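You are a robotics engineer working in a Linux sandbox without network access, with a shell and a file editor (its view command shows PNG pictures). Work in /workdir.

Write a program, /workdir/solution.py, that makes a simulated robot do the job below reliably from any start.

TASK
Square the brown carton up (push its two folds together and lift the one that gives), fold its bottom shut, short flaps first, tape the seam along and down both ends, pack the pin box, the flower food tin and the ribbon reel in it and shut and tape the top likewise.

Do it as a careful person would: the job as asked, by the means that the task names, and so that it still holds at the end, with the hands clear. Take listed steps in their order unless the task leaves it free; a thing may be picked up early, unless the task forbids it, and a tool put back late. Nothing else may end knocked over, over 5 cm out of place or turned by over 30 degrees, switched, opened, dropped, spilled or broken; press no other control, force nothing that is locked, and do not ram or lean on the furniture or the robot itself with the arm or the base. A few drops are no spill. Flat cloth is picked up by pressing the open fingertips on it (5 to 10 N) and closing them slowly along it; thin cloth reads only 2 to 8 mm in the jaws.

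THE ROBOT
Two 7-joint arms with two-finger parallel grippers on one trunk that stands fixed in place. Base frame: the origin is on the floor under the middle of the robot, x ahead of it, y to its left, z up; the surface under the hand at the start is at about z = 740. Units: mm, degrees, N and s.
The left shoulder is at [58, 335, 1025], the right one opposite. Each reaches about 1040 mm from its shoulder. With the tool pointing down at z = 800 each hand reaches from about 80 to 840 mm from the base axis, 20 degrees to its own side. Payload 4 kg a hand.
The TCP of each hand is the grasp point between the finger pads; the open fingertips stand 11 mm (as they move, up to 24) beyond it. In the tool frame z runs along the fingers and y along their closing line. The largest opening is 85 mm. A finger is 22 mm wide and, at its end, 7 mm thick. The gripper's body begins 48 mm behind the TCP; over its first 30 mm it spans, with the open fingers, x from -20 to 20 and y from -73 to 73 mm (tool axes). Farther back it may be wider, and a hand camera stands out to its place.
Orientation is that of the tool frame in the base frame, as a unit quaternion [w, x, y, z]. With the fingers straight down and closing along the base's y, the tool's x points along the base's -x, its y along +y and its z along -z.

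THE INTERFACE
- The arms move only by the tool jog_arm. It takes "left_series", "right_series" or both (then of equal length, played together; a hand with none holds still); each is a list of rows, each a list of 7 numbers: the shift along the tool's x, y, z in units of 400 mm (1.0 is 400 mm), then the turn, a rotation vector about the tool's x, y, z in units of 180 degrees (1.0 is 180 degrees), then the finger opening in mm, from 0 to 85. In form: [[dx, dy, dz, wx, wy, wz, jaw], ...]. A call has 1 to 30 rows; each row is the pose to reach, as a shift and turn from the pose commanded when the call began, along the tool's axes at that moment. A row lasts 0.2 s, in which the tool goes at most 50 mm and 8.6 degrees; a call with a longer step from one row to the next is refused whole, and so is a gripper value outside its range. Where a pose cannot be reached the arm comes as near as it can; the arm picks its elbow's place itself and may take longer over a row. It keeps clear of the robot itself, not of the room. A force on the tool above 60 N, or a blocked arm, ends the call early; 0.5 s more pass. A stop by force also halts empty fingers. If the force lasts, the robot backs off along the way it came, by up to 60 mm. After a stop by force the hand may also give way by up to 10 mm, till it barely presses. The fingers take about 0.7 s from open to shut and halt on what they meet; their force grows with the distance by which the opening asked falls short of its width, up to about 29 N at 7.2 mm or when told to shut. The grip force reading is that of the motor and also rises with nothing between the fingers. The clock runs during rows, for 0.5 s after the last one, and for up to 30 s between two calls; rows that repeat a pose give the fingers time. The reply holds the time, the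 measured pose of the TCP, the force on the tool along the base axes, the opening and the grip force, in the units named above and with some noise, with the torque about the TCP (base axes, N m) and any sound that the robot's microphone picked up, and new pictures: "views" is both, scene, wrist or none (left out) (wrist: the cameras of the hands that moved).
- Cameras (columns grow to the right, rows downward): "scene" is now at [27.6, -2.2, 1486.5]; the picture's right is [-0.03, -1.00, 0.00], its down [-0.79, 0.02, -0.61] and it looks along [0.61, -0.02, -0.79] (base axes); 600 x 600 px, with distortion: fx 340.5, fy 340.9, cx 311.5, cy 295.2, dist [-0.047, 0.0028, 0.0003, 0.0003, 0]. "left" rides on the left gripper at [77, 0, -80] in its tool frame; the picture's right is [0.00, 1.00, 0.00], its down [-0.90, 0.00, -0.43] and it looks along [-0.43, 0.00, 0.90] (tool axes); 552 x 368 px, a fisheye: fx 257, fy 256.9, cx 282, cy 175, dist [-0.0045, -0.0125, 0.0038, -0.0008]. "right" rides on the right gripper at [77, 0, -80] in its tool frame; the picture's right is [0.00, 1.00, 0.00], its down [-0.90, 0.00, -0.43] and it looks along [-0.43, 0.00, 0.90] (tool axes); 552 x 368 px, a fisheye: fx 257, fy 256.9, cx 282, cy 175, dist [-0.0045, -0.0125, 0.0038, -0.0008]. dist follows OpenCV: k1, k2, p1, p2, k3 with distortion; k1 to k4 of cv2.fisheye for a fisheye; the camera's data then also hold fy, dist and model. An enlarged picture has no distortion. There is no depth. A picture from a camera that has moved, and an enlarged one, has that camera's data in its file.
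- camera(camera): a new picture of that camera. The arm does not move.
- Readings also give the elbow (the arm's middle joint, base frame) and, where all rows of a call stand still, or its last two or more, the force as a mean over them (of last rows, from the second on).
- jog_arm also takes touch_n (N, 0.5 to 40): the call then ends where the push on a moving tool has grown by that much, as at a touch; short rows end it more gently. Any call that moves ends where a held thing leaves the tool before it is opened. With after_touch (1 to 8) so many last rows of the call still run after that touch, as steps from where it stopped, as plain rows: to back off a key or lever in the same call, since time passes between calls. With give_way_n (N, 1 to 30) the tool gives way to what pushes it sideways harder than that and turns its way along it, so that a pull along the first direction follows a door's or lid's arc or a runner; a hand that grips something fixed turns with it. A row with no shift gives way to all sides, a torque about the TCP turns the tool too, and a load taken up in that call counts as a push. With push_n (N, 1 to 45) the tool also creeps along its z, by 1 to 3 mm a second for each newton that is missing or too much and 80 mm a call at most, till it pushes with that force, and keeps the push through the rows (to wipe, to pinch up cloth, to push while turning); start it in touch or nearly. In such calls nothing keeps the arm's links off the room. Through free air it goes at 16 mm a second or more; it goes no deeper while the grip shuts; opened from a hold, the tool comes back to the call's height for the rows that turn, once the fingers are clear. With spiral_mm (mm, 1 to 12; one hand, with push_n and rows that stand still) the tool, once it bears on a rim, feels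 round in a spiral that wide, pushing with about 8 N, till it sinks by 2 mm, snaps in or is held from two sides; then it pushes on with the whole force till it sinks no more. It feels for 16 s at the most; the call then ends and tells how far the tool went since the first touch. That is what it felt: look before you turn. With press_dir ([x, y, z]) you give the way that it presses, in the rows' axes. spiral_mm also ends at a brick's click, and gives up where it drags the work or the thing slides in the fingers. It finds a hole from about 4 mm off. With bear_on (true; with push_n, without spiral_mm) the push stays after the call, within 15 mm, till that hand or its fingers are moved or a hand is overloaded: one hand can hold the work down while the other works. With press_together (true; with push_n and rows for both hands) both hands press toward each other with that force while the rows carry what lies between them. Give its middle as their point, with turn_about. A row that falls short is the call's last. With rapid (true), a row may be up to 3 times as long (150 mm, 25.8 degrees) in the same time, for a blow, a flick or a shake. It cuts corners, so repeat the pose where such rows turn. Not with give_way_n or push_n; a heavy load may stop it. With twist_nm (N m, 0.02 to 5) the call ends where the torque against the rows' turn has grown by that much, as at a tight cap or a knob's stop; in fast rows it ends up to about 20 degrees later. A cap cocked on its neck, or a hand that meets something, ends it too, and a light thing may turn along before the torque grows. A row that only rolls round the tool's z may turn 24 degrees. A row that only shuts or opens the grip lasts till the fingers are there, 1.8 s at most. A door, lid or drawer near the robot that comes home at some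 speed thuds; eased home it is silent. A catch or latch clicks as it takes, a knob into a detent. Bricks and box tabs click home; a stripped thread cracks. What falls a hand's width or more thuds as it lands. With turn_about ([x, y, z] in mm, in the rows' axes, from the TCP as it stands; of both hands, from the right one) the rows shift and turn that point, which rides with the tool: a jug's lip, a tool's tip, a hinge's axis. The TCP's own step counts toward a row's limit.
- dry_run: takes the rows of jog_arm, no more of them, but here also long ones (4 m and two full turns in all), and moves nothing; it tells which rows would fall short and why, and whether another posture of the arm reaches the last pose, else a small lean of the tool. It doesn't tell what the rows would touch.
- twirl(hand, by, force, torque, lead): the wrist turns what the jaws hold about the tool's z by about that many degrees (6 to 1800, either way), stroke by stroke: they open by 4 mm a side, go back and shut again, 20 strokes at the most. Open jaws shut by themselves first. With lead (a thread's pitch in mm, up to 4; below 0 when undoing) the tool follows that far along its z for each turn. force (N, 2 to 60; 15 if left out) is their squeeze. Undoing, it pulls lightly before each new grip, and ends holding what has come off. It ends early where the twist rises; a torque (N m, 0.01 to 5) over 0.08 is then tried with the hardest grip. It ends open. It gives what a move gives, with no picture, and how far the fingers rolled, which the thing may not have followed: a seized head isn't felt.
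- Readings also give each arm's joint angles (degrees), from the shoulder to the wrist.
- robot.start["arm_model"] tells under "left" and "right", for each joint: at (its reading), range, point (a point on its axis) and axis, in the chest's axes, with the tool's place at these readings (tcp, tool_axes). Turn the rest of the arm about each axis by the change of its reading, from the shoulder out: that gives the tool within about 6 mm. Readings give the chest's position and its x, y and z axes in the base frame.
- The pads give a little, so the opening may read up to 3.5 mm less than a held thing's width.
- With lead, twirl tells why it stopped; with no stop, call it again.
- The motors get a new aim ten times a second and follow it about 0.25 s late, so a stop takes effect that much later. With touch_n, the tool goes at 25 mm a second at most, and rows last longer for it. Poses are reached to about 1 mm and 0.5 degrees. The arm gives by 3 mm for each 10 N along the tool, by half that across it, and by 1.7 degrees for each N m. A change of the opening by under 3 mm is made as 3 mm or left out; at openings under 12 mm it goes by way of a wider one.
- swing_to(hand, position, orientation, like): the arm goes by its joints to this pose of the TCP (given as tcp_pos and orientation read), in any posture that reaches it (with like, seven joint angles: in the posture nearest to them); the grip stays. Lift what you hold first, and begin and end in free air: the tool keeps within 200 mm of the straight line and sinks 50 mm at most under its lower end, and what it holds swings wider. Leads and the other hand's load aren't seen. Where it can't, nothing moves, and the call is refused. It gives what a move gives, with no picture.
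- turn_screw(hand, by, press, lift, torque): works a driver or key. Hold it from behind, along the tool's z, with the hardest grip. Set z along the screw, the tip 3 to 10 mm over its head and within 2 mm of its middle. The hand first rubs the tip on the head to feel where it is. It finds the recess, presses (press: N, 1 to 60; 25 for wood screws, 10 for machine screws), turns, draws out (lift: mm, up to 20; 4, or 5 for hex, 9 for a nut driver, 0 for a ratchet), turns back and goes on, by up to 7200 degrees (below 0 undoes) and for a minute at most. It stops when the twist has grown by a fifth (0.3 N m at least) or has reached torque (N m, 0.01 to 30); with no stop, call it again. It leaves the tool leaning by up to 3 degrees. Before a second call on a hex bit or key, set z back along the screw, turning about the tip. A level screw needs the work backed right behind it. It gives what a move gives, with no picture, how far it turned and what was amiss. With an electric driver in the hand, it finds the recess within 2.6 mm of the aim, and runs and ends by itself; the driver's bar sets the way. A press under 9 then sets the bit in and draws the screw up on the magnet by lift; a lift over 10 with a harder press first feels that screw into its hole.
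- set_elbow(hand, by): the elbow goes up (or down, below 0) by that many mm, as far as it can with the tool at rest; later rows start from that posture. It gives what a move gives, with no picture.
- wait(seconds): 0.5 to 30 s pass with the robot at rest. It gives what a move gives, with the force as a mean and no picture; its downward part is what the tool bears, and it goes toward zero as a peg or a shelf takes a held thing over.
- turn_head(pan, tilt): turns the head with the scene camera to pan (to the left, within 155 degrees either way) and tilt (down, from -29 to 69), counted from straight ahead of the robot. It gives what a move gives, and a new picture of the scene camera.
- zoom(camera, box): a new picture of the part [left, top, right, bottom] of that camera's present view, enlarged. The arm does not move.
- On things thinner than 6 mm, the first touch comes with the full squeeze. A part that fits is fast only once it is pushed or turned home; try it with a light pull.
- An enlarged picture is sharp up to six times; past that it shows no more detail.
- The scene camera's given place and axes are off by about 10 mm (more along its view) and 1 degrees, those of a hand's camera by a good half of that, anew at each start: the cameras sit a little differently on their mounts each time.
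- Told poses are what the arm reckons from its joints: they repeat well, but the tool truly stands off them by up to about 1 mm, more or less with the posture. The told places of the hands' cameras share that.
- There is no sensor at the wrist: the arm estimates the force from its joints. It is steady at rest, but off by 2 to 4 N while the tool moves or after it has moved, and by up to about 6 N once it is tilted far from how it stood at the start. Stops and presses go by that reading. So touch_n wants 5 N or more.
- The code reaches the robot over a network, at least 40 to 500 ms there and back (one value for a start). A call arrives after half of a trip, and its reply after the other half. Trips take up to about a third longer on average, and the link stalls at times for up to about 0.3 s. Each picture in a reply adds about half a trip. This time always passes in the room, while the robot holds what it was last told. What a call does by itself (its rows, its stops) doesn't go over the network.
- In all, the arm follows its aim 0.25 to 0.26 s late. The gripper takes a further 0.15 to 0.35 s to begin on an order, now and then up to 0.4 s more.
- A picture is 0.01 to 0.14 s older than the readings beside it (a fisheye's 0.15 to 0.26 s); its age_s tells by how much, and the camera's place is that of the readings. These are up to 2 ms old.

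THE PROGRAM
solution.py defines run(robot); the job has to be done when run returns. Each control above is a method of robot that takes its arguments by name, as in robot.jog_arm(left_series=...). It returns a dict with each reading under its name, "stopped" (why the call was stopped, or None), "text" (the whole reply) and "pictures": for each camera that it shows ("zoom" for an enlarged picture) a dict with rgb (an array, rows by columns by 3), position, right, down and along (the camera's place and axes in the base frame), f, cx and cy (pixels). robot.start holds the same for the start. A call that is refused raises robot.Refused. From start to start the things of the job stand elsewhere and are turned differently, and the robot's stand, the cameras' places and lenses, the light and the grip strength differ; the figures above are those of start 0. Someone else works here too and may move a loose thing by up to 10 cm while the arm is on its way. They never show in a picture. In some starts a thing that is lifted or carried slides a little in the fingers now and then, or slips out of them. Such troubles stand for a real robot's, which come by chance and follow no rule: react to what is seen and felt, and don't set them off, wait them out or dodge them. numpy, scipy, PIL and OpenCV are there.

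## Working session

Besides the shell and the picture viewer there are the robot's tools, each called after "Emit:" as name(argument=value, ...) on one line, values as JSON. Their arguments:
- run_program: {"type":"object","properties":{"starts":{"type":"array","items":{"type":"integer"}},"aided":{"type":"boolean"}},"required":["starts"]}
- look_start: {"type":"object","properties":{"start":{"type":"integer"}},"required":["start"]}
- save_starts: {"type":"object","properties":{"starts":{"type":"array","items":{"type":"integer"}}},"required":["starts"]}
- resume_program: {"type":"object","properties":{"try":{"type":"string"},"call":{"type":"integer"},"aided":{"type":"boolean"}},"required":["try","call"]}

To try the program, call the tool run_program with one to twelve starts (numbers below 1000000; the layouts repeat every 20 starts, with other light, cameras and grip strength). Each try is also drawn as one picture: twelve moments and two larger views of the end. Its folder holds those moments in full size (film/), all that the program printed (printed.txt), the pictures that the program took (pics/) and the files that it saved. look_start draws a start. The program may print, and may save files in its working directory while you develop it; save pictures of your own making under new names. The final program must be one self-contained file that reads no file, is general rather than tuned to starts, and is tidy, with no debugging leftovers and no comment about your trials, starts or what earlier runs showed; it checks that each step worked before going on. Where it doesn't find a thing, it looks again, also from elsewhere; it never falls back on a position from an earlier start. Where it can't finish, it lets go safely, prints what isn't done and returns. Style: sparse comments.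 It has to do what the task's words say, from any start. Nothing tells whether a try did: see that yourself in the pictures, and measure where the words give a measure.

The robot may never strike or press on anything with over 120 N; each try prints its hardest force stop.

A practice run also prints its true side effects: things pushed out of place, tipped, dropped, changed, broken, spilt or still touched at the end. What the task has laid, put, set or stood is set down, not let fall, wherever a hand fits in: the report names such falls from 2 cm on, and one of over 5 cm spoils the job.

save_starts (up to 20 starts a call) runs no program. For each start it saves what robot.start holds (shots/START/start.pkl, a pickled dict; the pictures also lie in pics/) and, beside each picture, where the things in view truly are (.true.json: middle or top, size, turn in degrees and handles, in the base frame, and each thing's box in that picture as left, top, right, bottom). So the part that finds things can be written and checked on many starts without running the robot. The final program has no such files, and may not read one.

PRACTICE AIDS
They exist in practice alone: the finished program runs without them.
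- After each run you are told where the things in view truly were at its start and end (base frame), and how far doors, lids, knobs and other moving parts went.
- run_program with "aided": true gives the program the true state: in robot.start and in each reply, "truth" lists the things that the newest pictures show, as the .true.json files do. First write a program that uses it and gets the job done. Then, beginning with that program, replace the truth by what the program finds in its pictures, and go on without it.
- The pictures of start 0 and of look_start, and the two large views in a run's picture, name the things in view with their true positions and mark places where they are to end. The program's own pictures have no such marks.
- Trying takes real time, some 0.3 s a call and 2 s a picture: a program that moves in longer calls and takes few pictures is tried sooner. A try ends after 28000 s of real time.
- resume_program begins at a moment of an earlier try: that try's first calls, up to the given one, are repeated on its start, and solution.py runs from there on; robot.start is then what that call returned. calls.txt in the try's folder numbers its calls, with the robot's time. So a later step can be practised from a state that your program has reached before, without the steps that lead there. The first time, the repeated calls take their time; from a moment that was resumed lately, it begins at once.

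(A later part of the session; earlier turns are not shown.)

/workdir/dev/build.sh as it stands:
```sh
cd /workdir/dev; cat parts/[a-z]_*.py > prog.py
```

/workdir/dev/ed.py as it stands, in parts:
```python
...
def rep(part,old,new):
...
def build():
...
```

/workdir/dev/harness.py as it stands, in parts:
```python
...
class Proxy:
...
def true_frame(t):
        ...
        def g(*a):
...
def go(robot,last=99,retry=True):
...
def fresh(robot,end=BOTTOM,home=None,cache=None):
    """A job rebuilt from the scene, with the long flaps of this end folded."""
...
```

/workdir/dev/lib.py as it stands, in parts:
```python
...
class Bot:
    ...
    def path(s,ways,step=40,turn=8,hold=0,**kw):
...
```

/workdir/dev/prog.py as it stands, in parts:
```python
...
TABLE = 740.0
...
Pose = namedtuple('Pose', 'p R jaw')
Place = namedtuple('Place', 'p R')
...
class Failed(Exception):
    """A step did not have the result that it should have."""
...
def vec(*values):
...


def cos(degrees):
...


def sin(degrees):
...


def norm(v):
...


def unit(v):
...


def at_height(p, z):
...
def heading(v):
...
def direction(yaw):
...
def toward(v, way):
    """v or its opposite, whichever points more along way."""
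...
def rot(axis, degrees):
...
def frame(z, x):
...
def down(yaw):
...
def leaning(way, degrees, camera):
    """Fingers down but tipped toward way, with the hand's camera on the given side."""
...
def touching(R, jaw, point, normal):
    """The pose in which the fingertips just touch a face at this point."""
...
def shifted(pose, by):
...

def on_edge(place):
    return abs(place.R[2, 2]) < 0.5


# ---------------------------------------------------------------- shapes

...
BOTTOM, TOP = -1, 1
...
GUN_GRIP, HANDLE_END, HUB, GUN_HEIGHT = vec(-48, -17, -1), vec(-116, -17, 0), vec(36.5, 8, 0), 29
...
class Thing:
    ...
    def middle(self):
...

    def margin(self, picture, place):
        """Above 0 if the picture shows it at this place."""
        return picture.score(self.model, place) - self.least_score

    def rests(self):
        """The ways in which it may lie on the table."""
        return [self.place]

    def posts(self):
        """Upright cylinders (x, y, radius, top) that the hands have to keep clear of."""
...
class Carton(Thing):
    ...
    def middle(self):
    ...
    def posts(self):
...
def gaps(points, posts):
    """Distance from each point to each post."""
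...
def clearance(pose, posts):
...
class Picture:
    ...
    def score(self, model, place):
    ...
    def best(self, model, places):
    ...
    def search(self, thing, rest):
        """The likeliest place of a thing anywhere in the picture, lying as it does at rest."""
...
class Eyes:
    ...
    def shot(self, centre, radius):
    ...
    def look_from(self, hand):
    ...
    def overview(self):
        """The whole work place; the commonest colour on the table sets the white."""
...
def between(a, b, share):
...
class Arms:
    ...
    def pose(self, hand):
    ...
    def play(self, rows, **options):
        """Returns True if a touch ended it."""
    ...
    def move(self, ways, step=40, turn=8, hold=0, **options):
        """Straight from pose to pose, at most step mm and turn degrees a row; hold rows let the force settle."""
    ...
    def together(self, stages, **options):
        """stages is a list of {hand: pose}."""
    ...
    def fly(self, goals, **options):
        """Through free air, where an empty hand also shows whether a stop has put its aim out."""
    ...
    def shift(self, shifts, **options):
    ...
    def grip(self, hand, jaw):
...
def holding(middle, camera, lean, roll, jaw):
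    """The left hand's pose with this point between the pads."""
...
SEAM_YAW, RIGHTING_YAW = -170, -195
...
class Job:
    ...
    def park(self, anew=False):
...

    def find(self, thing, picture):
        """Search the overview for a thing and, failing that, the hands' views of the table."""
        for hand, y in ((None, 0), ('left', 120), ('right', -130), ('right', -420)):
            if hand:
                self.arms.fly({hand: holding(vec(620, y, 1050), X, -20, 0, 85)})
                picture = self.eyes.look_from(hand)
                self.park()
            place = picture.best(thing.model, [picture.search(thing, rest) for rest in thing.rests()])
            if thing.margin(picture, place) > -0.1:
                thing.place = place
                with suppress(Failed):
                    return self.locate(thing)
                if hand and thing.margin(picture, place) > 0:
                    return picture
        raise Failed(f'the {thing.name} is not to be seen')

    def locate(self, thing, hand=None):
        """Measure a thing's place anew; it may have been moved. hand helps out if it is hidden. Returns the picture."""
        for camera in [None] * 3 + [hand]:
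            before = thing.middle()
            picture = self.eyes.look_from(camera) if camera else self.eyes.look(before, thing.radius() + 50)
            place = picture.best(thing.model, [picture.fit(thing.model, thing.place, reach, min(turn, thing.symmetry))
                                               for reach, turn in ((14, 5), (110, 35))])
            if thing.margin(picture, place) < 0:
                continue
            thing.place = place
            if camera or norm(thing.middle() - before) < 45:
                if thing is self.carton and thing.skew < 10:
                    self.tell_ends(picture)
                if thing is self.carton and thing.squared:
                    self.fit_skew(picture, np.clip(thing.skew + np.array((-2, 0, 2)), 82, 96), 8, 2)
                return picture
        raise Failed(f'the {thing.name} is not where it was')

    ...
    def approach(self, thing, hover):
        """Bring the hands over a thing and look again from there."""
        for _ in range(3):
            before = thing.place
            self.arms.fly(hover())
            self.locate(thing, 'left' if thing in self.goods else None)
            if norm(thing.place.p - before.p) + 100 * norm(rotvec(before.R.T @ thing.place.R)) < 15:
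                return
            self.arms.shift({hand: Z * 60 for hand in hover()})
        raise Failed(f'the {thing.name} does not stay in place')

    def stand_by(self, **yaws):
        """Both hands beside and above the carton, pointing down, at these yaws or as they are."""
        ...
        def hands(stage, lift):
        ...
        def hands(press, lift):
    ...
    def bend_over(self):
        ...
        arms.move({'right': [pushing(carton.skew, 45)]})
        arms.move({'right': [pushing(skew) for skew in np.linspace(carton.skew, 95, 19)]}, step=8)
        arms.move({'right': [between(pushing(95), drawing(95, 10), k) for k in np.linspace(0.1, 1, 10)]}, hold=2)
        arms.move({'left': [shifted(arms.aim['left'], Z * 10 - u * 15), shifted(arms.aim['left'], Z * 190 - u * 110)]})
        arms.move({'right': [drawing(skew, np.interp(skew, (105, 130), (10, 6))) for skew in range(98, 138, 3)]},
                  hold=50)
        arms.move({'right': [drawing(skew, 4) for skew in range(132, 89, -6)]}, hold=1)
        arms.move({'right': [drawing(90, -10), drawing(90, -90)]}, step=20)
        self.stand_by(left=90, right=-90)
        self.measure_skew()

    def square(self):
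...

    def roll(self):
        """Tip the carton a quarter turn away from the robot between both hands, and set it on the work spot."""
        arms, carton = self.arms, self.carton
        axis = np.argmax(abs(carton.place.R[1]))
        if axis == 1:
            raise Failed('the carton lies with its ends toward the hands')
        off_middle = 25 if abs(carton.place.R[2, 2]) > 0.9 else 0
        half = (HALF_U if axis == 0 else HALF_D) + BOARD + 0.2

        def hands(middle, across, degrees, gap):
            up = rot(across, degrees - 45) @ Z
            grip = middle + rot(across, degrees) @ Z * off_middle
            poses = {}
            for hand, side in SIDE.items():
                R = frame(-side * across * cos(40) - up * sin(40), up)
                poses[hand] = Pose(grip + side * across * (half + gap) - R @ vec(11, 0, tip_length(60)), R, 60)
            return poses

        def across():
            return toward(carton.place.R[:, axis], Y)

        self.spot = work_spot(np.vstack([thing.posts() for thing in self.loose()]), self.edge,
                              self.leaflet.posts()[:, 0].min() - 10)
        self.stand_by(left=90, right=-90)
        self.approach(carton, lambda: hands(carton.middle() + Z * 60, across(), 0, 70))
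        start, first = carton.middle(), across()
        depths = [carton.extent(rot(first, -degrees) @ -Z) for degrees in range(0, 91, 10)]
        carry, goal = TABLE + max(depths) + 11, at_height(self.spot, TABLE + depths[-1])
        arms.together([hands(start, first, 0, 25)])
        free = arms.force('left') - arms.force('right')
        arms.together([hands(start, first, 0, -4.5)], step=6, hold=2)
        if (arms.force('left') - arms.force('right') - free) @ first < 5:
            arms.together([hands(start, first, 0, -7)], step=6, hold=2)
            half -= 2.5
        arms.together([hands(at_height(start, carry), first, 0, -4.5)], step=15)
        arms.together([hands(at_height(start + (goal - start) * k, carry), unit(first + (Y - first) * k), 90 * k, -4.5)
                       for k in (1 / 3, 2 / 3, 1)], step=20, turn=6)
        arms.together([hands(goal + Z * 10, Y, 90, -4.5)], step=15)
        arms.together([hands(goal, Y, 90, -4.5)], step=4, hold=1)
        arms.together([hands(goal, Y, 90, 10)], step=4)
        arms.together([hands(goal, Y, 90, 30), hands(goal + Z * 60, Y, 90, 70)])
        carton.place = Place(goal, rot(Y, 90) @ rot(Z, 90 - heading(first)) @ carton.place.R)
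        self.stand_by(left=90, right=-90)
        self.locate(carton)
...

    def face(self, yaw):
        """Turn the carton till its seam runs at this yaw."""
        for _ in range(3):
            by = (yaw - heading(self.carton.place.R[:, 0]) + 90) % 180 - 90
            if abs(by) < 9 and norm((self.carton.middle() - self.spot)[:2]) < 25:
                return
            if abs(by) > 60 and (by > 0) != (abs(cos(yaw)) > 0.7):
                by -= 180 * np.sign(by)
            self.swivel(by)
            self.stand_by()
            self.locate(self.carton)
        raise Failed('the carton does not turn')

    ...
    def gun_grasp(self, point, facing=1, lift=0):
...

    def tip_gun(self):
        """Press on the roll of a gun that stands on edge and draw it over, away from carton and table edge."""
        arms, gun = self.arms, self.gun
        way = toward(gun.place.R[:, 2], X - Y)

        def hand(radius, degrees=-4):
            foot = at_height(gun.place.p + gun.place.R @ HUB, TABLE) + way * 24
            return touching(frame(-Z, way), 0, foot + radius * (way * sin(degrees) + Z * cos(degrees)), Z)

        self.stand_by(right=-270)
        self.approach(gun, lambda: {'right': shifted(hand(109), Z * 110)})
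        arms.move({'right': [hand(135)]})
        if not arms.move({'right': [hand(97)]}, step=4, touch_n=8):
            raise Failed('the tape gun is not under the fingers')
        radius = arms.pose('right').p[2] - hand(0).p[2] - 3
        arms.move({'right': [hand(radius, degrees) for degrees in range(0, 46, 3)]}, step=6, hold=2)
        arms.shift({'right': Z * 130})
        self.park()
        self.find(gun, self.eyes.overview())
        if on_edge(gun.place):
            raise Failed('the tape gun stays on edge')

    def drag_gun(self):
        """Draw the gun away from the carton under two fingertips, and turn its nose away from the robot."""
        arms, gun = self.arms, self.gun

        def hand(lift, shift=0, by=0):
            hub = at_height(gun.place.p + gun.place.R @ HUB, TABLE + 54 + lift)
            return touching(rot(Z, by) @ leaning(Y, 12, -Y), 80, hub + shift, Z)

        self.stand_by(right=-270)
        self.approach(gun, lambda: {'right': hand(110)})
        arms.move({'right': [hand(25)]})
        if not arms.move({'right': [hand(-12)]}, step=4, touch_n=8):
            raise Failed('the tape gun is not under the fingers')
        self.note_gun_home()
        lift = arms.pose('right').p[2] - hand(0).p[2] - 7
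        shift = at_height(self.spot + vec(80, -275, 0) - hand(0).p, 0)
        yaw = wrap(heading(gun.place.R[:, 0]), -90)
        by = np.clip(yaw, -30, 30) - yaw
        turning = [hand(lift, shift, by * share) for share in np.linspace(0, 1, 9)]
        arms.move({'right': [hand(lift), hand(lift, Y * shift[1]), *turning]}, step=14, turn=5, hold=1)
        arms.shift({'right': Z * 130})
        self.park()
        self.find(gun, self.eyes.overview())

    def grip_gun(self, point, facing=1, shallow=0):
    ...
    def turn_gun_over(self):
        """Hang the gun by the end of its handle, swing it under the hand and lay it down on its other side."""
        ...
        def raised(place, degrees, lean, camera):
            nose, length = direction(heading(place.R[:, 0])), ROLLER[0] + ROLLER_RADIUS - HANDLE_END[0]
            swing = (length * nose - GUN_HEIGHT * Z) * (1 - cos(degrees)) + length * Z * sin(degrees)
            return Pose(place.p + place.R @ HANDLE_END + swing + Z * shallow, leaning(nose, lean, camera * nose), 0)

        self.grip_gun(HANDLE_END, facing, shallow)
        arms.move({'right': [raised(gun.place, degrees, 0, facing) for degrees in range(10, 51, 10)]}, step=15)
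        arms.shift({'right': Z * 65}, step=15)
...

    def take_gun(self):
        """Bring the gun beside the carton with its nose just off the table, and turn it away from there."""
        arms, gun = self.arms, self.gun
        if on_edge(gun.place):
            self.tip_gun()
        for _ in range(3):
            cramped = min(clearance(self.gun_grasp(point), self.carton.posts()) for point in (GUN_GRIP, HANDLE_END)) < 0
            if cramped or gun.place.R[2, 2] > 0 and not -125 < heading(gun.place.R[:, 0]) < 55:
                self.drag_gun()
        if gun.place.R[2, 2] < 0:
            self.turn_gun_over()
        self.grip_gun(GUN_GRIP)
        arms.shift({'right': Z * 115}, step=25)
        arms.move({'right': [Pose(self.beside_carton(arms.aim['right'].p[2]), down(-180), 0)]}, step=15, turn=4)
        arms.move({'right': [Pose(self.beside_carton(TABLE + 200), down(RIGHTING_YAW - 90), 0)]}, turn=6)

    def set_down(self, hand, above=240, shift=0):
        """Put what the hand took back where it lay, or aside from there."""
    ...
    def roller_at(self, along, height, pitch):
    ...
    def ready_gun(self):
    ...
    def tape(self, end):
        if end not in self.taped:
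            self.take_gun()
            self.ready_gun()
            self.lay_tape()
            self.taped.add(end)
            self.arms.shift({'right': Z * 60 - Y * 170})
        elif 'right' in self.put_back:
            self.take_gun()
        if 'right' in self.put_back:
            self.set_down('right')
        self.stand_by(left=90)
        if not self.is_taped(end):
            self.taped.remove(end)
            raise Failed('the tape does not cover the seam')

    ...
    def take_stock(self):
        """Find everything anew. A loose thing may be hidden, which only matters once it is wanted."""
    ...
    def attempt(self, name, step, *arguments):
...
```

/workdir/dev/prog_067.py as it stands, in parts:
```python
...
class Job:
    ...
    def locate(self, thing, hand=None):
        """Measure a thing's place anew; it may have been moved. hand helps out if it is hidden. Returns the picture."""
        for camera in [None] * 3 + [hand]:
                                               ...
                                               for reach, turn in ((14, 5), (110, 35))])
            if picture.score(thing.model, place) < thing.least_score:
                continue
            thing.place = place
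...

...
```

View /workdir/m.png

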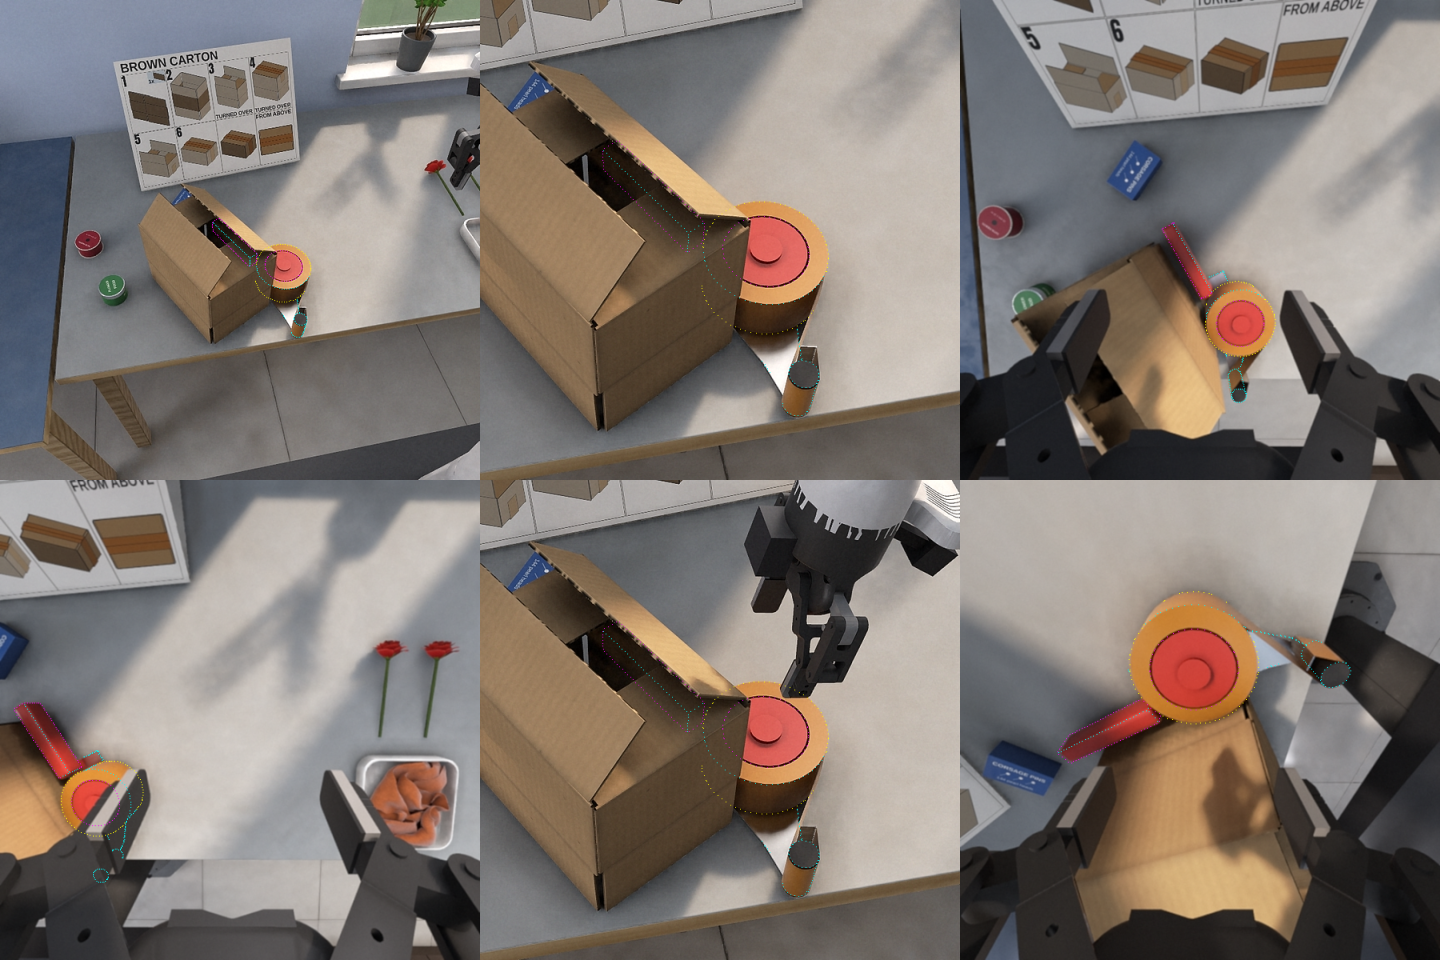

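```bash
cd /workdir/dev; python3 - <<'EOF'
from ed import *
rep('b','''    def margin(self, picture, place):
        """Above 0 if the picture shows it at this place."""
        return picture.score(self.model, place) - self.least_score

''','')
rep('b','''    def margin(self, picture, place):
        return super().margin(picture, place) + 0.2 * on_edge(place)

''','')
rep('a','''

def on_edge(place):
    return abs(place.R[2, 2]) < 0.5
''','')
rep('b','''    def rests(self):
        """On its side plate, on its other side, and on edge either way up."""
''','''    def on_edge(self):
        return abs(self.place.R[2, 2]) < 0.5

    def rests(self):
        """On its side plate, on its other side, and on edge either way up."""
''')
between('f','''    def find(self, thing, picture):''','''    def locate(self''','''    def find(self, thing, picture):
        """Search the overview for a thing and, failing that, the hands' views of the table."""
        last = thing.place
        for hand, y in ((None, 0), ('left', 120), ('right', -130), ('right', -420)):
            if hand:
                self.arms.fly({hand: holding(vec(620, y, 1050), X, -20, 0, 85)})
                picture = self.eyes.look_from(hand)
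                self.park()
            thing.place = picture.best(thing.model, [picture.search(thing, rest) for rest in thing.rests()])
            margin = picture.score(thing.model, thing.place) - thing.least_score
            if margin > -0.25:
                with suppress(Failed):
                    return self.locate(thing)
            if hand and margin > 0:
                return picture
            thing.place = last
        raise Failed(f'the {thing.name} is not to be seen')

''')
rep('f','''            if thing.margin(picture, place) < 0:
''','''            if picture.score(thing.model, place) < thing.least_score:
''')
rep('f','''            self.arms.fly(hover())
            self.locate(thing, 'left' if thing in self.goods else None)
''','''            self.arms.fly(hover())
            self.locate(thing, None if thing is self.carton else next(iter(hover())))
''')
between('f','''    def tip_gun(self):''','''    def drag_gun(self):''','''    def tip_gun(self):
        """Press on the roll of a gun that stands on edge and draw it over, onto its plate if there is room."""
        arms, gun = self.arms, self.gun
        away = toward(gun.place.R[:, 2], X - Y)

        def hand(radius, degrees=-4):
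            foot = at_height(gun.place.p + gun.place.R @ HUB, TABLE) + way * 24
            return touching(frame(-Z, away), 0, foot + radius * (way * sin(degrees) + Z * cos(degrees)), Z)

        way = -gun.place.R[:, 2]
        if clearance(hand(109, 45), self.carton.posts()) < 10 or hand(109, 45).p[0] < self.edge + 30:
            way = away
        self.stand_by(right=-270)
        self.approach(gun, lambda: {'right': shifted(hand(109), Z * 110)})
        arms.move({'right': [hand(135)]})
        if not arms.move({'right': [hand(97)]}, step=4, touch_n=8):
            raise Failed('the tape gun is not under the fingers')
        radius = arms.pose('right').p[2] - hand(0).p[2] - 3
        arms.move({'right': [hand(radius, degrees) for degrees in range(0, 46, 3)]}, step=6, hold=2)
        arms.shift({'right': Z * 130})
        self.park()
        self.find(gun, self.eyes.overview())
        if gun.on_edge():
            raise Failed('the tape gun stays on edge')

''')
rep('f','''            return Pose(place.p + place.R @ HANDLE_END + swing + Z * shallow, leaning(nose, lean, camera * nose), 0)

        self.grip_gun(HANDLE_END, facing, shallow)
''','''            return Pose(place.p + place.R @ HANDLE_END + swing + Z * shallow, leaning(nose, lean, camera * nose), jaw)

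        self.grip_gun(HANDLE_END, facing, shallow)
        # The full squeeze may hold it level.
        jaw = arms.pose('right').jaw - 4
        arms.grip('right', jaw)
''')
between('f','''    def take_gun(self):''','''        self.grip_gun(GUN_GRIP)
''','''    def free_gun(self):
        """A gun that has fallen may stand on edge, lie against the carton or be upside down."""
        gun = self.gun
        if gun.on_edge():
            self.tip_gun()
        for _ in range(3):
            room = [clearance(self.gun_grasp(point), self.carton.posts()) for point in (GUN_GRIP, HANDLE_END)]
            askew = gun.place.R[2, 2] > 0 and not -125 < heading(gun.place.R[:, 0]) < 55
            if askew or min(room) < 0 or gaps(self.spot, gun.posts()).min() < 90:
                self.drag_gun()
        if gun.place.R[2, 2] < 0:
            self.turn_gun_over()

    def take_gun(self):
        """Bring the gun beside the carton with its nose just off the table, and turn it away from there."""
        arms = self.arms
''')
rep('f','''        if end not in self.taped:
            self.take_gun()
''','''        self.free_gun()
        if end not in self.taped:
            if not self.on_spot(SEAM_YAW, 15, 45):
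                self.roll(0, direction(SEAM_YAW - 90))
            self.take_gun()
''')
between('f','''    def face(self, yaw):''','''            if abs(by) > 60''','''    def off_yaw(self, yaw):
        return (yaw - heading(self.carton.place.R[:, 0]) + 90) % 180 - 90

    def on_spot(self, yaw, degrees, distance):
        return abs(self.off_yaw(yaw)) < degrees and norm((self.carton.middle() - self.spot)[:2]) < distance

    def face(self, yaw):
        """Turn the carton till its seam runs at this yaw."""
        for _ in range(3):
            if self.on_spot(yaw, 9, 25):
                return
            by = self.off_yaw(yaw)
''')
rep('f','''    def roll(self):
        """Tip the carton a quarter turn away from the robot between both hands, and set it on the work spot."""
''','''    def roll(self, turn=90, last=Y):
        """Tip the carton away from the robot between both hands, and set it on the work spot, square to last."""
''')
rep('f','''for degrees in range(0, 91, 10)]
        carry''','''for degrees in np.linspace(0, turn, 10)]
        carry''')
between('f','''        arms.together([hands(at_height(start + (goal - start) * k''','''        self.stand_by(left=90, right=-90)
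        self.locate(carton)
''','''        arms.together([hands(at_height(start + (goal - start) * k, carry), unit(first + (last - first) * k), turn * k,
                             -4.5) for k in (1 / 3, 2 / 3, 1)], step=20, turn=6)
        arms.together([hands(goal + Z * 10, last, turn, -4.5)], step=15)
        arms.together([hands(goal, last, turn, -4.5)], step=4, hold=1)
        arms.together([hands(goal, last, turn, 10)], step=4)
        arms.together([hands(goal, last, turn, 30), hands(goal + Z * 60, last, turn, 70)])
        carton.place = Place(goal, rot(last, turn) @ rot(Z, heading(last) - heading(first)) @ carton.place.R)
''')
build()
EOF
grep -n "def free_gun" -A 26 prog.py; grep -n "def tape(self" -A 22 prog.py; grep -n "def face" -A 16 prog.py
cat > ../solution.py <<'EOF'
import sys; sys.path.insert(0,'/workdir/dev')
from harness import *
def run(robot):
    prog.TRIES=3
    job,px=fresh(robot,home=(659,-468,3))
    job.take_stock()
    print(job.attempt('tape',job.tape,BOTTOM))
EOF
```

```text
1720 prog.py
1361:    def free_gun(self):
1362-        """A gun that has fallen may stand on edge, lie against the carton or be upside down."""
1363-        gun = self.gun
1364-        if gun.on_edge():
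1365-            self.tip_gun()
1366-        for _ in range(3):
1367-            room = [clearance(self.gun_grasp(point), self.carton.posts()) for point in (GUN_GRIP, HANDLE_END)]
1368-            askew = gun.place.R[2, 2] > 0 and not -125 < heading(gun.place.R[:, 0]) < 55
1369-            if askew or min(room) < 0 or gaps(self.spot, gun.posts()).min() < 90:
1370-                self.drag_gun()
1371-        if gun.place.R[2, 2] < 0:
1372-            self.turn_gun_over()
1373-
1374-    def take_gun(self):
1375-        """Bring the gun beside the carton with its nose just off the table, and turn it away from there."""
1376-        arms = self.arms
1377-        self.grip_gun(GUN_GRIP)
1378-        arms.shift({'right': Z * 115}, step=25)
1379-        arms.move({'right': [Pose(self.beside_carton(arms.aim['right'].p[2]), down(-180), 0)]}, step=15, turn=4)
1380-        arms.move({'right': [Pose(self.beside_carton(TABLE + 200), down(RIGHTING_YAW - 90), 0)]}, turn=6)
1381-
1382-    def set_down(self, hand, above=240, shift=0):
1383-        """Put what the hand took back where it lay, or aside from there."""
1384-        arms, (thing, place, grasp) = self.arms, self.put_back[hand]
1385-        goal = shifted(grasp, shift)
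1386-        arms.fly({hand: shifted(goal, Z * above)._replace(jaw=0)})
1387-        arms.move({hand: [shifted(goal, Z * above / 2)._replace(jaw=0)]})
1543:    def tape(self, end):
1544-        self.free_gun()
1545-        if end not in self.taped:
1546-            if not self.on_spot(SEAM_YAW, 15, 45):
1547-                self.roll(0, direction(SEAM_YAW - 90))
1548-            self.take_gun()
1549-            self.ready_gun()
1550-            self.lay_tape()
1551-            self.taped.add(end)
1552-            self.arms.shift({'right': Z * 60 - Y * 170})
1553-        elif 'right' in self.put_back:
1554-            self.take_gun()
1555-        if 'right' in self.put_back:
1556-            self.set_down('right')
1557-        self.stand_by(left=90)
1558-        if not self.is_taped(end):
1559-            self.taped.remove(end)
1560-            raise Failed('the tape does not cover the seam')
1561-
1562-    # ---- packing
1563-
1564-    def pick(self, thing):
1565-        """Take a thing with the left hand. Returns the hand's lean."""
1178:    def face(self, yaw):
1179-        """Turn the carton till its seam runs at this yaw."""
1180-        for _ in range(3):
1181-            if self.on_spot(yaw, 9, 25):
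1182-                return
1183-            by = self.off_yaw(yaw)
1184-            if abs(by) > 60 and (by > 0) != (abs(cos(yaw)) > 0.7):
1185-                by -= 180 * np.sign(by)
1186-            self.swivel(by)
1187-            self.stand_by()
1188-            self.locate(self.carton)
1189-        raise Failed('the carton does not turn')
1190-
1191-    # ---- flaps
1192-
1193-    def on_flap(self, kind, outward, fold, off, radius, R):
1194-        """Shut fingertips on the outside of a flap of the upper end."""
```

Emit:
resume_program(try="070_start117", call=114, aided=true)

```text
start 117: the program ran to its end; ended at 610 s after 105 calls; force stops 0; side effects: none; picture: runs/075_start117/film.png
truly, at the start (base frame, mm): brown carton middle [499.0, -101.0, 742.0], turned -78.0 degrees; pin box middle [734.0, -28.0, 754.0], turned 145.0 degrees; brown carton inside top [456.0, -110.0, 813.0], turned -78.0 degrees; flower food tin middle [517.0, 142.0, 760.0], turned 13.0 degrees; ribbon reel middle [649.0, 195.0, 755.0], turned 54.0 degrees; brown carton back bottom flap middle [444.0, -256.0, 751.0], turned to 0.0 degrees (shut 90.0, open 0.0); brown carton back wall middle [528.0, -238.0, 751.0], turned to 178.0 degrees (shut 90.0, open 0.0); brown carton back top flap middle [613.0, -220.0, 751.0], turned to 0.0 degrees (shut 90.0, open 0.0); brown carton front bottom flap middle [415.0, -119.0, 742.0], turned to 0.0 degrees (shut 90.0, open 0.0); brown carton left bottom flap middle [412.0, -89.0, 748.0], turned to 0.0 degrees (shut 90.0, open 0.0); brown carton left wall middle [493.0, -72.0, 748.0], turned to 2.0 degrees (shut 90.0, open 0.0); brown carton front top flap middle [584.0, -83.0, 742.0], turned to 0.0 degrees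 (shut 90.0, open 0.0); brown carton left top flap middle [574.0, -54.0, 748.0], turned to 0.0 degrees (shut 90.0, open 0.0); red tape gun middle [659.0, -468.0, 769.0], turned 3.0 degrees
truly, at the end (base frame, mm): brown carton middle [531.0, -111.0, 861.0], turned 30.0 degrees; pin box middle [734.0, -28.0, 754.0], turned 145.0 degrees; brown carton inside top [495.0, -49.0, 906.0], turned 30.0 degrees; flower food tin middle [517.0, 142.0, 760.0], turned 13.0 degrees; ribbon reel middle [649.0, 195.0, 755.0], turned 54.0 degrees; brown carton front bottom flap middle [518.0, -89.0, 937.0], turned to 46.3 degrees (shut 90.0, open 0.0); brown carton back bottom flap middle [477.0, -6.0, 937.0], turned to 45.4 degrees (shut 90.0, open 0.0); brown carton back wall middle [464.0, 16.0, 861.0], turned to 92.8 degrees (shut 90.0, open 0.0); brown carton left bottom flap middle [441.0, -83.0, 908.0], turned to 90.9 degrees (shut 90.0, open 0.0); brown carton right bottom flap middle [554.0, -13.0, 908.0], turned to 90.1 degrees (shut 90.0, open 0.0); brown carton front top flap middle [531.0, -111.0, 775.0], turned to 0.1 degrees (shut 90.0, open 0.0); brown carton back top flap middle [464.0, 15.0, 775.0], turned to 1.4 degrees (shut 90.0, open 0.0); brown carton left wall middle [410.0, -99.0, 861.0], turned to 87.2 degrees (shut 90.0, open 0.0); brown carton right wall middle [585.0, 4.0, 861.0], turned to 87.2 degrees (shut 90.0, open 0.0); brown carton left top flap middle [410.0, -99.0, 779.0], turned to 0.0 degrees (shut 90.0, open 0.0); red tape gun middle [564.0, -395.0, 769.0], turned -33.0 degrees
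truly, parts that move: brown carton back bottom flap turns from 90 (shut) to 0 (open) degrees: 0 at the start, 0 to 45.4 on the way, 45.4 at the end; brown carton back wall turns from 90 (shut) to 0 (open) degrees: 178 at the start, 92.8 to 178 on the way, 92.8 at the end; brown carton back top flap turns from 90 (shut) to 0 (open) degrees: 0 at the start, 0 to 1.4 on the way, 1.4 at the end; brown carton front bottom flap turns from 90 (shut) to 0 (open) degrees: 0 at the start, 0 to 46.3 on the way, 46.3 at the end; brown carton left bottom flap turns from 90 (shut) to 0 (open) degrees: 0 at the start, 0 to 90.9 on the way, 90.9 at the end; brown carton left wall turns from 90 (shut) to 0 (open) degrees: 2 at the start, 2 to 87.2 on the way, 87.2 at the end; brown carton front top flap turns from 90 (shut) to 0 (open) degrees: 0 at the start, 0 to 0.1 on the way, 0.1 at the end; brown carton left top flap turns from 90 (shut) to 0 (open) degrees: 0 at the start, 0 to 0 on the way, 0 at the end
n box [728.3 -26.7 754. ] yaw 143.9 ERR [-5.7  1.3  0. ] -1.1 FAILED
  [420] z26 1.71 ribbon reel [648.3 194.6 755. ] yaw 54.0 ERR [-0.7 -0.4  0. ] 0.0 
  [420] z27 1.68 flower food tin [516.4 142.  760. ] yaw 13.0 ERR [-0.6  0.   0. ] 0.0 
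  [432] z31 1.44 tape gun [ 525.4 -171.4  769. ] yaw -151.3 ERR [4.4 1.6 0. ] -0.3 
   ![442] ['drag_gun:1304'] stopped in row 10 (right hand): the force on the tool changed by as much as was asked; the commanded pose now lies on the row's line, as far along as the tool got
  [460] z33 1.11 tape gun [ 564.3 -395.3  769. ] yaw -32.7 ERR [ 0.3 -0.3  0. ] 0.3 
   ![485] ['fly:639'] left hand out of reach, approached as far as the arm can: row 9 (row 9: joint 4 at its end (1 is at the shoulder); short by 13.0 mm and 5.0 degrees)
Trying to tape: a pose is out of reach
   swing left [-32.0, 11.6, -36.9, 93.5, 7.0, 77.1, -5.9] 
   swing right [-46.3, 14.5, -34.4, 89.9, 8.2, 78.1, 11.3] 
  [507] z35 1.26 carton [494.8 -49.2 861. ] yaw 30.2 skew 88 ERR [-0.5 -0.4  0. ] [ 0.   0.  -0.5] true skew 87 folds 46/90/45/90 ?/?/?/? 
  [507] z36 1.12 tape gun [ 564.4 -395.8  769. ] yaw -32.9 ERR [ 0.4 -0.8  0. ] 0.1 
  [507] z40 0.14 pin box [728.3 -26.7 754. ] yaw 143.9 ERR [-5.7  1.3  0. ] -1.1 FAILED
  [540] z45 0.15 pin box [727.6 -26.  754. ] yaw 143.9 ERR [-6.4  2.   0. ] -1.1 FAILED
  [540] z46 1.71 ribbon reel [648.3 194.6 755. ] yaw 54.0 ERR [-0.7 -0.4  0. ] 0.0 
  [540] z47 1.68 flower food tin [516.4 142.  760. ] yaw 13.0 ERR [-0.6  0.   0. ] 0.0 
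   ![555] ['fly:639'] left hand out of reach, approached as far as the arm can: row 9 (row 9: joint 4 at its end (1 is at the shoulder); short by 14.0 mm and 5.0 degrees)
Trying to tape: a pose is out of reach
  [566] z49 1.26 carton [494.8 -49.2 861. ] yaw 30.2 skew 88 ERR [-0.5 -0.4  0. ] [ 0.   0.  -0.5] true skew 87 folds 46/90/45/90 ?/?/?/? 
  [566] z50 1.12 tape gun [ 564.4 -395.8  769. ] yaw -32.9 ERR [ 0.4 -0.8  0. ] 0.1 
  [566] z54 0.14 pin box [727.6 -26.  754. ] yaw 143.9 ERR [-6.4  2.   0. ] -1.1 FAILED
  [594] z59 0.12 pin box [727.6 -26.2 754. ] yaw 143.5 ERR [-6.4  1.8  0. ] -1.5 FAILED
  [594] z60 1.71 ribbon reel [648.3 194.6 755. ] yaw 54.0 ERR [-0.7 -0.4  0. ] 0.0 
  [594] z61 1.68 flower food tin [516.4 142.  760. ] yaw 13.0 ERR [-0.6  0.   0. ] 0.0 
   ![610] ['fly:639'] left hand out of reach, approached as far as the arm can: row 9 (row 9: joint 4 at its end (1 is at the shoulder); short by 12.0 mm and 4.0 degrees)
Trying to tape: a pose is out of reach
False
```

```bash
cd /workdir/dev; python3 - <<'EOF'
from ed import *
rep('f','''            up = rot(across, degrees - 45) @ Z
''','''            up = rot(across, degrees - turn / 2) @ Z
''')
build()
EOF
cat >> harness.py <<'EOF'
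def stress(robot,drops=5,seed=0,phases=('take_gun','right_gun','ready_gun','set_down','turn_gun_over')):
    """Up to the first taping, then let the gun go at random moments and see that it is recovered."""
    job,px=go(robot,5); a=job.arms; rng=np.random.default_rng(seed+int(robot.start['left_tcp_pos'][0]*10)); play=a.play; todo={'rows':None}
    def p2(rows,**k):
        names=[f.name for f in traceback.extract_stack() if f.filename.endswith('prog.py')]
        who=[n for n in names if n in phases]
        if todo['rows'] is not None and 'right' in a.carrying and 'right' in rows and who and 'grip' not in names:
            n=len(rows['right'])
            if todo['rows']<n:
                i=todo['rows']; todo['rows']=None; a.carrying.discard('right')
                cut={h:p[:i]+[q._replace(jaw=45) if h=='right' else q for q in (p+p[-1:]*4)[i:i+4]] for h,p in rows.items()}
                cut['right']=cut['right']; 
                try: play(cut)
                except Failed: pass
                line=[f.lineno for f in traceback.extract_stack() if f.filename.endswith('prog.py') and f.name==who[-1]][-1]
                px.wait(seconds=1); job.eyes.shot(vec(560,-300,TABLE+60),480); g=px.truth.get('red tape gun'); c=true_frame(px.truth)
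                cv2.imwrite('drop_%02d.jpg'%px.n,px.shot['rgb'][...,::-1])
                print('Trying DROP z%02d'%px.n,who[-1],line,'row %d/%d'%(i,n),a.pose('right').p.round(),'->',g and (g['centre'],g['yaw'],g['tilt']),'carton',c and (c.p.round(),round(heading(c.R[:,0]))))
                raise Failed('dropped')
            todo['rows']-=n
        return play(rows,**k)
    a.play=p2
    def cycle():
        job.free_gun()
        if not job.on_spot(SEAM_YAW,15,45): job.roll(0,direction(SEAM_YAW-90))
        job.take_gun(); job.ready_gun()
        job.arms.fly({'right':job.roller_at(190,60,-50)}); job.arms.shift({'right':Z*60-Y*170}); job.set_down('right'); job.stand_by(left=90)
    for i in range(drops):
        todo['rows']=int(rng.integers(0,135)); t=px.t
        ok=job.attempt('cycle',cycle); print('Trying cycle',i,'ok' if ok else 'FAILED',todo['rows'],'%.0f s'%(px.t-t))
        if not ok: break
EOF
```

```text
1720 prog.py
```

Emit:
resume_program(try="070_start117", call=114, aided=true)

```text
start 117: the program ran to its end; ended at 827 s after 196 calls; force stops 0; side effects: none; picture: runs/076_start117/film.png
truly, at the start (base frame, mm): brown carton middle [499.0, -101.0, 742.0], turned -78.0 degrees; pin box middle [734.0, -28.0, 754.0], turned 145.0 degrees; brown carton inside top [456.0, -110.0, 813.0], turned -78.0 degrees; flower food tin middle [517.0, 142.0, 760.0], turned 13.0 degrees; ribbon reel middle [649.0, 195.0, 755.0], turned 54.0 degrees; brown carton back bottom flap middle [444.0, -256.0, 751.0], turned to 0.0 degrees (shut 90.0, open 0.0); brown carton back wall middle [528.0, -238.0, 751.0], turned to 178.0 degrees (shut 90.0, open 0.0); brown carton back top flap middle [613.0, -220.0, 751.0], turned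 to 0.0 degrees (shut 90.0, open 0.0); brown carton front bottom flap middle [415.0, -119.0, 742.0], turned to 0.0 degrees (shut 90.0, open 0.0); brown carton left bottom flap middle [412.0, -89.0, 748.0], turned to 0.0 degrees (shut 90.0, open 0.0); brown carton left wall middle [493.0, -72.0, 748.0], turned to 2.0 degrees (shut 90.0, open 0.0); brown carton front top flap middle [584.0, -83.0, 742.0], turned to 0.0 degrees (shut 90.0, open 0.0); brown carton left top flap middle [574.0, -54.0, 748.0], turned to 0.0 degrees (shut 90.0, open 0.0); red tape gun middle [659.0, -468.0, 769.0], turned 3.0 degrees
truly, at the end (base frame, mm): brown carton middle [521.0, -205.0, 861.0], turned 11.0 degrees; pin box middle [734.0, -28.0, 754.0], turned 145.0 degrees; brown carton inside top [508.0, -134.0, 906.0], turned 11.0 degrees; flower food tin middle [517.0, 142.0, 760.0], turned 13.0 degrees; ribbon reel middle [649.0, 195.0, 755.0], turned 54.0 degrees; brown carton back wall middle [500.0, -62.0, 861.0], turned to 92.8 degrees (shut 90.0, open 0.0); brown carton back bottom flap middle [507.0, -97.0, 912.0], turned to 90.4 degrees (shut 90.0, open 0.0); brown carton front bottom flap middle [514.0, -169.0, 912.0], turned to 90.3 degrees (shut 90.0, open 0.0); brown carton right bottom flap middle [575.0, -119.0, 908.0], turned to 90.1 degrees (shut 90.0, open 0.0); brown carton left bottom flap middle [446.0, -148.0, 908.0], turned to 90.7 degrees (shut 90.0, open 0.0); red tape gun middle [656.0, -471.0, 769.0], turned 3.0 degrees; brown carton right wall middle [611.0, -114.0, 861.0], turned to 87.2 degrees (shut 90.0, open 0.0); brown carton back top flap middle [500.0, -63.0, 775.0], turned to 1.0 degrees (shut 90.0, open 0.0); brown carton left wall middle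 [411.0, -153.0, 861.0], turned to 87.2 degrees (shut 90.0, open 0.0); brown carton front top flap middle [521.0, -204.0, 775.0], turned to 0.3 degrees (shut 90.0, open 0.0); brown carton right top flap middle [611.0, -114.0, 779.0], turned to -0.0 degrees (shut 90.0, open 0.0)
truly, parts that move: brown carton back bottom flap turns from 90 (shut) to 0 (open) degrees: 0 at the start, 0 to 90.4 on the way, 90.4 at the end; brown carton back wall turns from 90 (shut) to 0 (open) degrees: 178 at the start, 92.1 to 178 on the way, 92.8 at the end; brown carton back top flap turns from 90 (shut) to 0 (open) degrees: 0 at the start, -0.4 to 1.4 on the way, 1 at the end; brown carton front bottom flap turns from 90 (shut) to 0 (open) degrees: 0 at the start, 0 to 90.3 on the way, 90.3 at the end; brown carton left bottom flap turns from 90 (shut) to 0 (open) degrees: 0 at the start, 0 to 90.9 on the way, 90.7 at the end; brown carton left wall turns from 90 (shut) to 0 (open) degrees: 2 at the start, 2 to 87.9 on the way, 87.2 at the end; brown carton front top flap turns from 90 (shut) to 0 (open) degrees: 0 at the start, 0 to 1.5 on the way, 0.3 at the end; brown carton left top flap turns from 90 (shut) to 0 (open) degrees: 0 at the start, 0 to 0 on the way, 0 at the end
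0.   0.  -0.1] true skew 87 folds 46/90/45/90 ?/?/?/? 
  [515] z40 0.77 tape gun [ 611.4 -234.3  789. ] yaw -105.9 ERR [-1.6 -1.3  0. ] 0.1 tilt 90 
  [515] z44 -0.07 pin box [728.3 -26.3 754. ] yaw 143.9 ERR [-5.7  1.7  0. ] -1.1 FAILED
  [544] z49 -0.08 pin box [727.7 -25.8 754. ] yaw 143.5 ERR [-6.3  2.2  0. ] -1.5 FAILED
  [544] z50 1.73 ribbon reel [648.4 195.  755. ] yaw 54.0 ERR [-0.6  0.   0. ] 0.0 
  [544] z51 1.67 flower food tin [516.1 142.  760. ] yaw 13.0 ERR [-0.9  0.   0. ] 0.0 
  [558] z52 0.77 tape gun [ 611.4 -234.3  789. ] yaw -105.9 ERR [-1.6 -1.3  0. ] 0.1 tilt 90 
   ![563] ['tip_gun:1283'] stopped in row 8 (right hand): the force on the tool changed by as much as was asked; the commanded pose now lies on the row's line, as far along as the tool got
  [572] z54 0.95 tape gun [ 560.6 -221.9  769. ] yaw -119.4 ERR [ 1.6 -1.9  0. ] -0.4 
  [597] z55 0.95 tape gun [ 560.6 -221.7  769. ] yaw -119.3 ERR [ 1.6 -1.7  0. ] -0.3 
   ![603] ['drag_gun:1304'] stopped in row 10 (right hand): the force on the tool changed by as much as was asked; the commanded pose now lies on the row's line, as far along as the tool got
  [619] z57 1.13 tape gun [ 559.7 -399.7  769. ] yaw -34.2 ERR [0.7 0.3 0. ] 0.8 
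  [642] z58 1.28 carton [519.  -46.5 861.5] yaw 38.5 skew 88 ERR [-0.7  0.1  0.5] [ 0.   0.  -0.4] true skew 87 folds 46/90/45/90 0/?/1/0 
  [660] z59 1.30 carton [ 506.4 -135.   861.5] yaw 10.0 skew 88 ERR [-1.3  0.2  0.5] [0.  0.  0.2] true skew 87 folds 46/90/45/90 0/0/1/? 
  [668] z60 1.05 tape gun [ 559.7 -399.7  769. ] yaw -34.2 ERR [0.7 0.3 0. ] 0.8 
  [701] z61 1.30 carton [ 506.4 -135.   861.5] yaw 10.0 skew 88 ERR [-1.3  0.2  0.5] [0.  0.  0.2] true skew 87 folds 46/90/45/90 0/0/1/? 
  [707] z62 0.86 gun in hand [ 41.7 -17.   -8.6] -13.65374985970441 true [ 40.8 -15.9  -7.7] tau -13.6
   resync right [13.4  3.2  0.1] [13.8  0.8] ['tape', 'lay_tape', 'tape_near_end']
   resync right [ 0.5 -1.4  3.4] [3.7 0.7] ['tape', 'stand_by', 'fly']
  [826] z63 1.11 carton [ 507.3 -134.2  861.5] yaw 10.9 skew 88 ERR [-1.   0.2  0.5] [ 0.   0.  -0.1] true skew 87 folds 90/90/90/90 0/?/1/0 
   folds [90, 90]
  [826] z63 1.10 carton [ 507.3 -134.5  861.5] yaw 11.0 skew 88 ERR [-1.  -0.   0.5] [0. 0. 0.] true skew 87 folds 90/90/90/90 0/?/1/0 
   tape (-95, 0) True [[-18, -39, -74], [21, -1, -42]]
   tape (-30, 0) True [[2, -15, -54], [11, -3, -42]]
   tape (35, 0) True [[4, -7, -27], [6, -5, -23]]
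   tape (103.5, -30) True [[12, -2, -23], [15, 0, -22]]
True
```

```bash
cd /workdir; cat > solution.py <<'EOF'
import sys; sys.path.insert(0,'/workdir/dev')
from harness import *
def run(robot): stress(robot,5)
EOF
```

```text
(no output)
```

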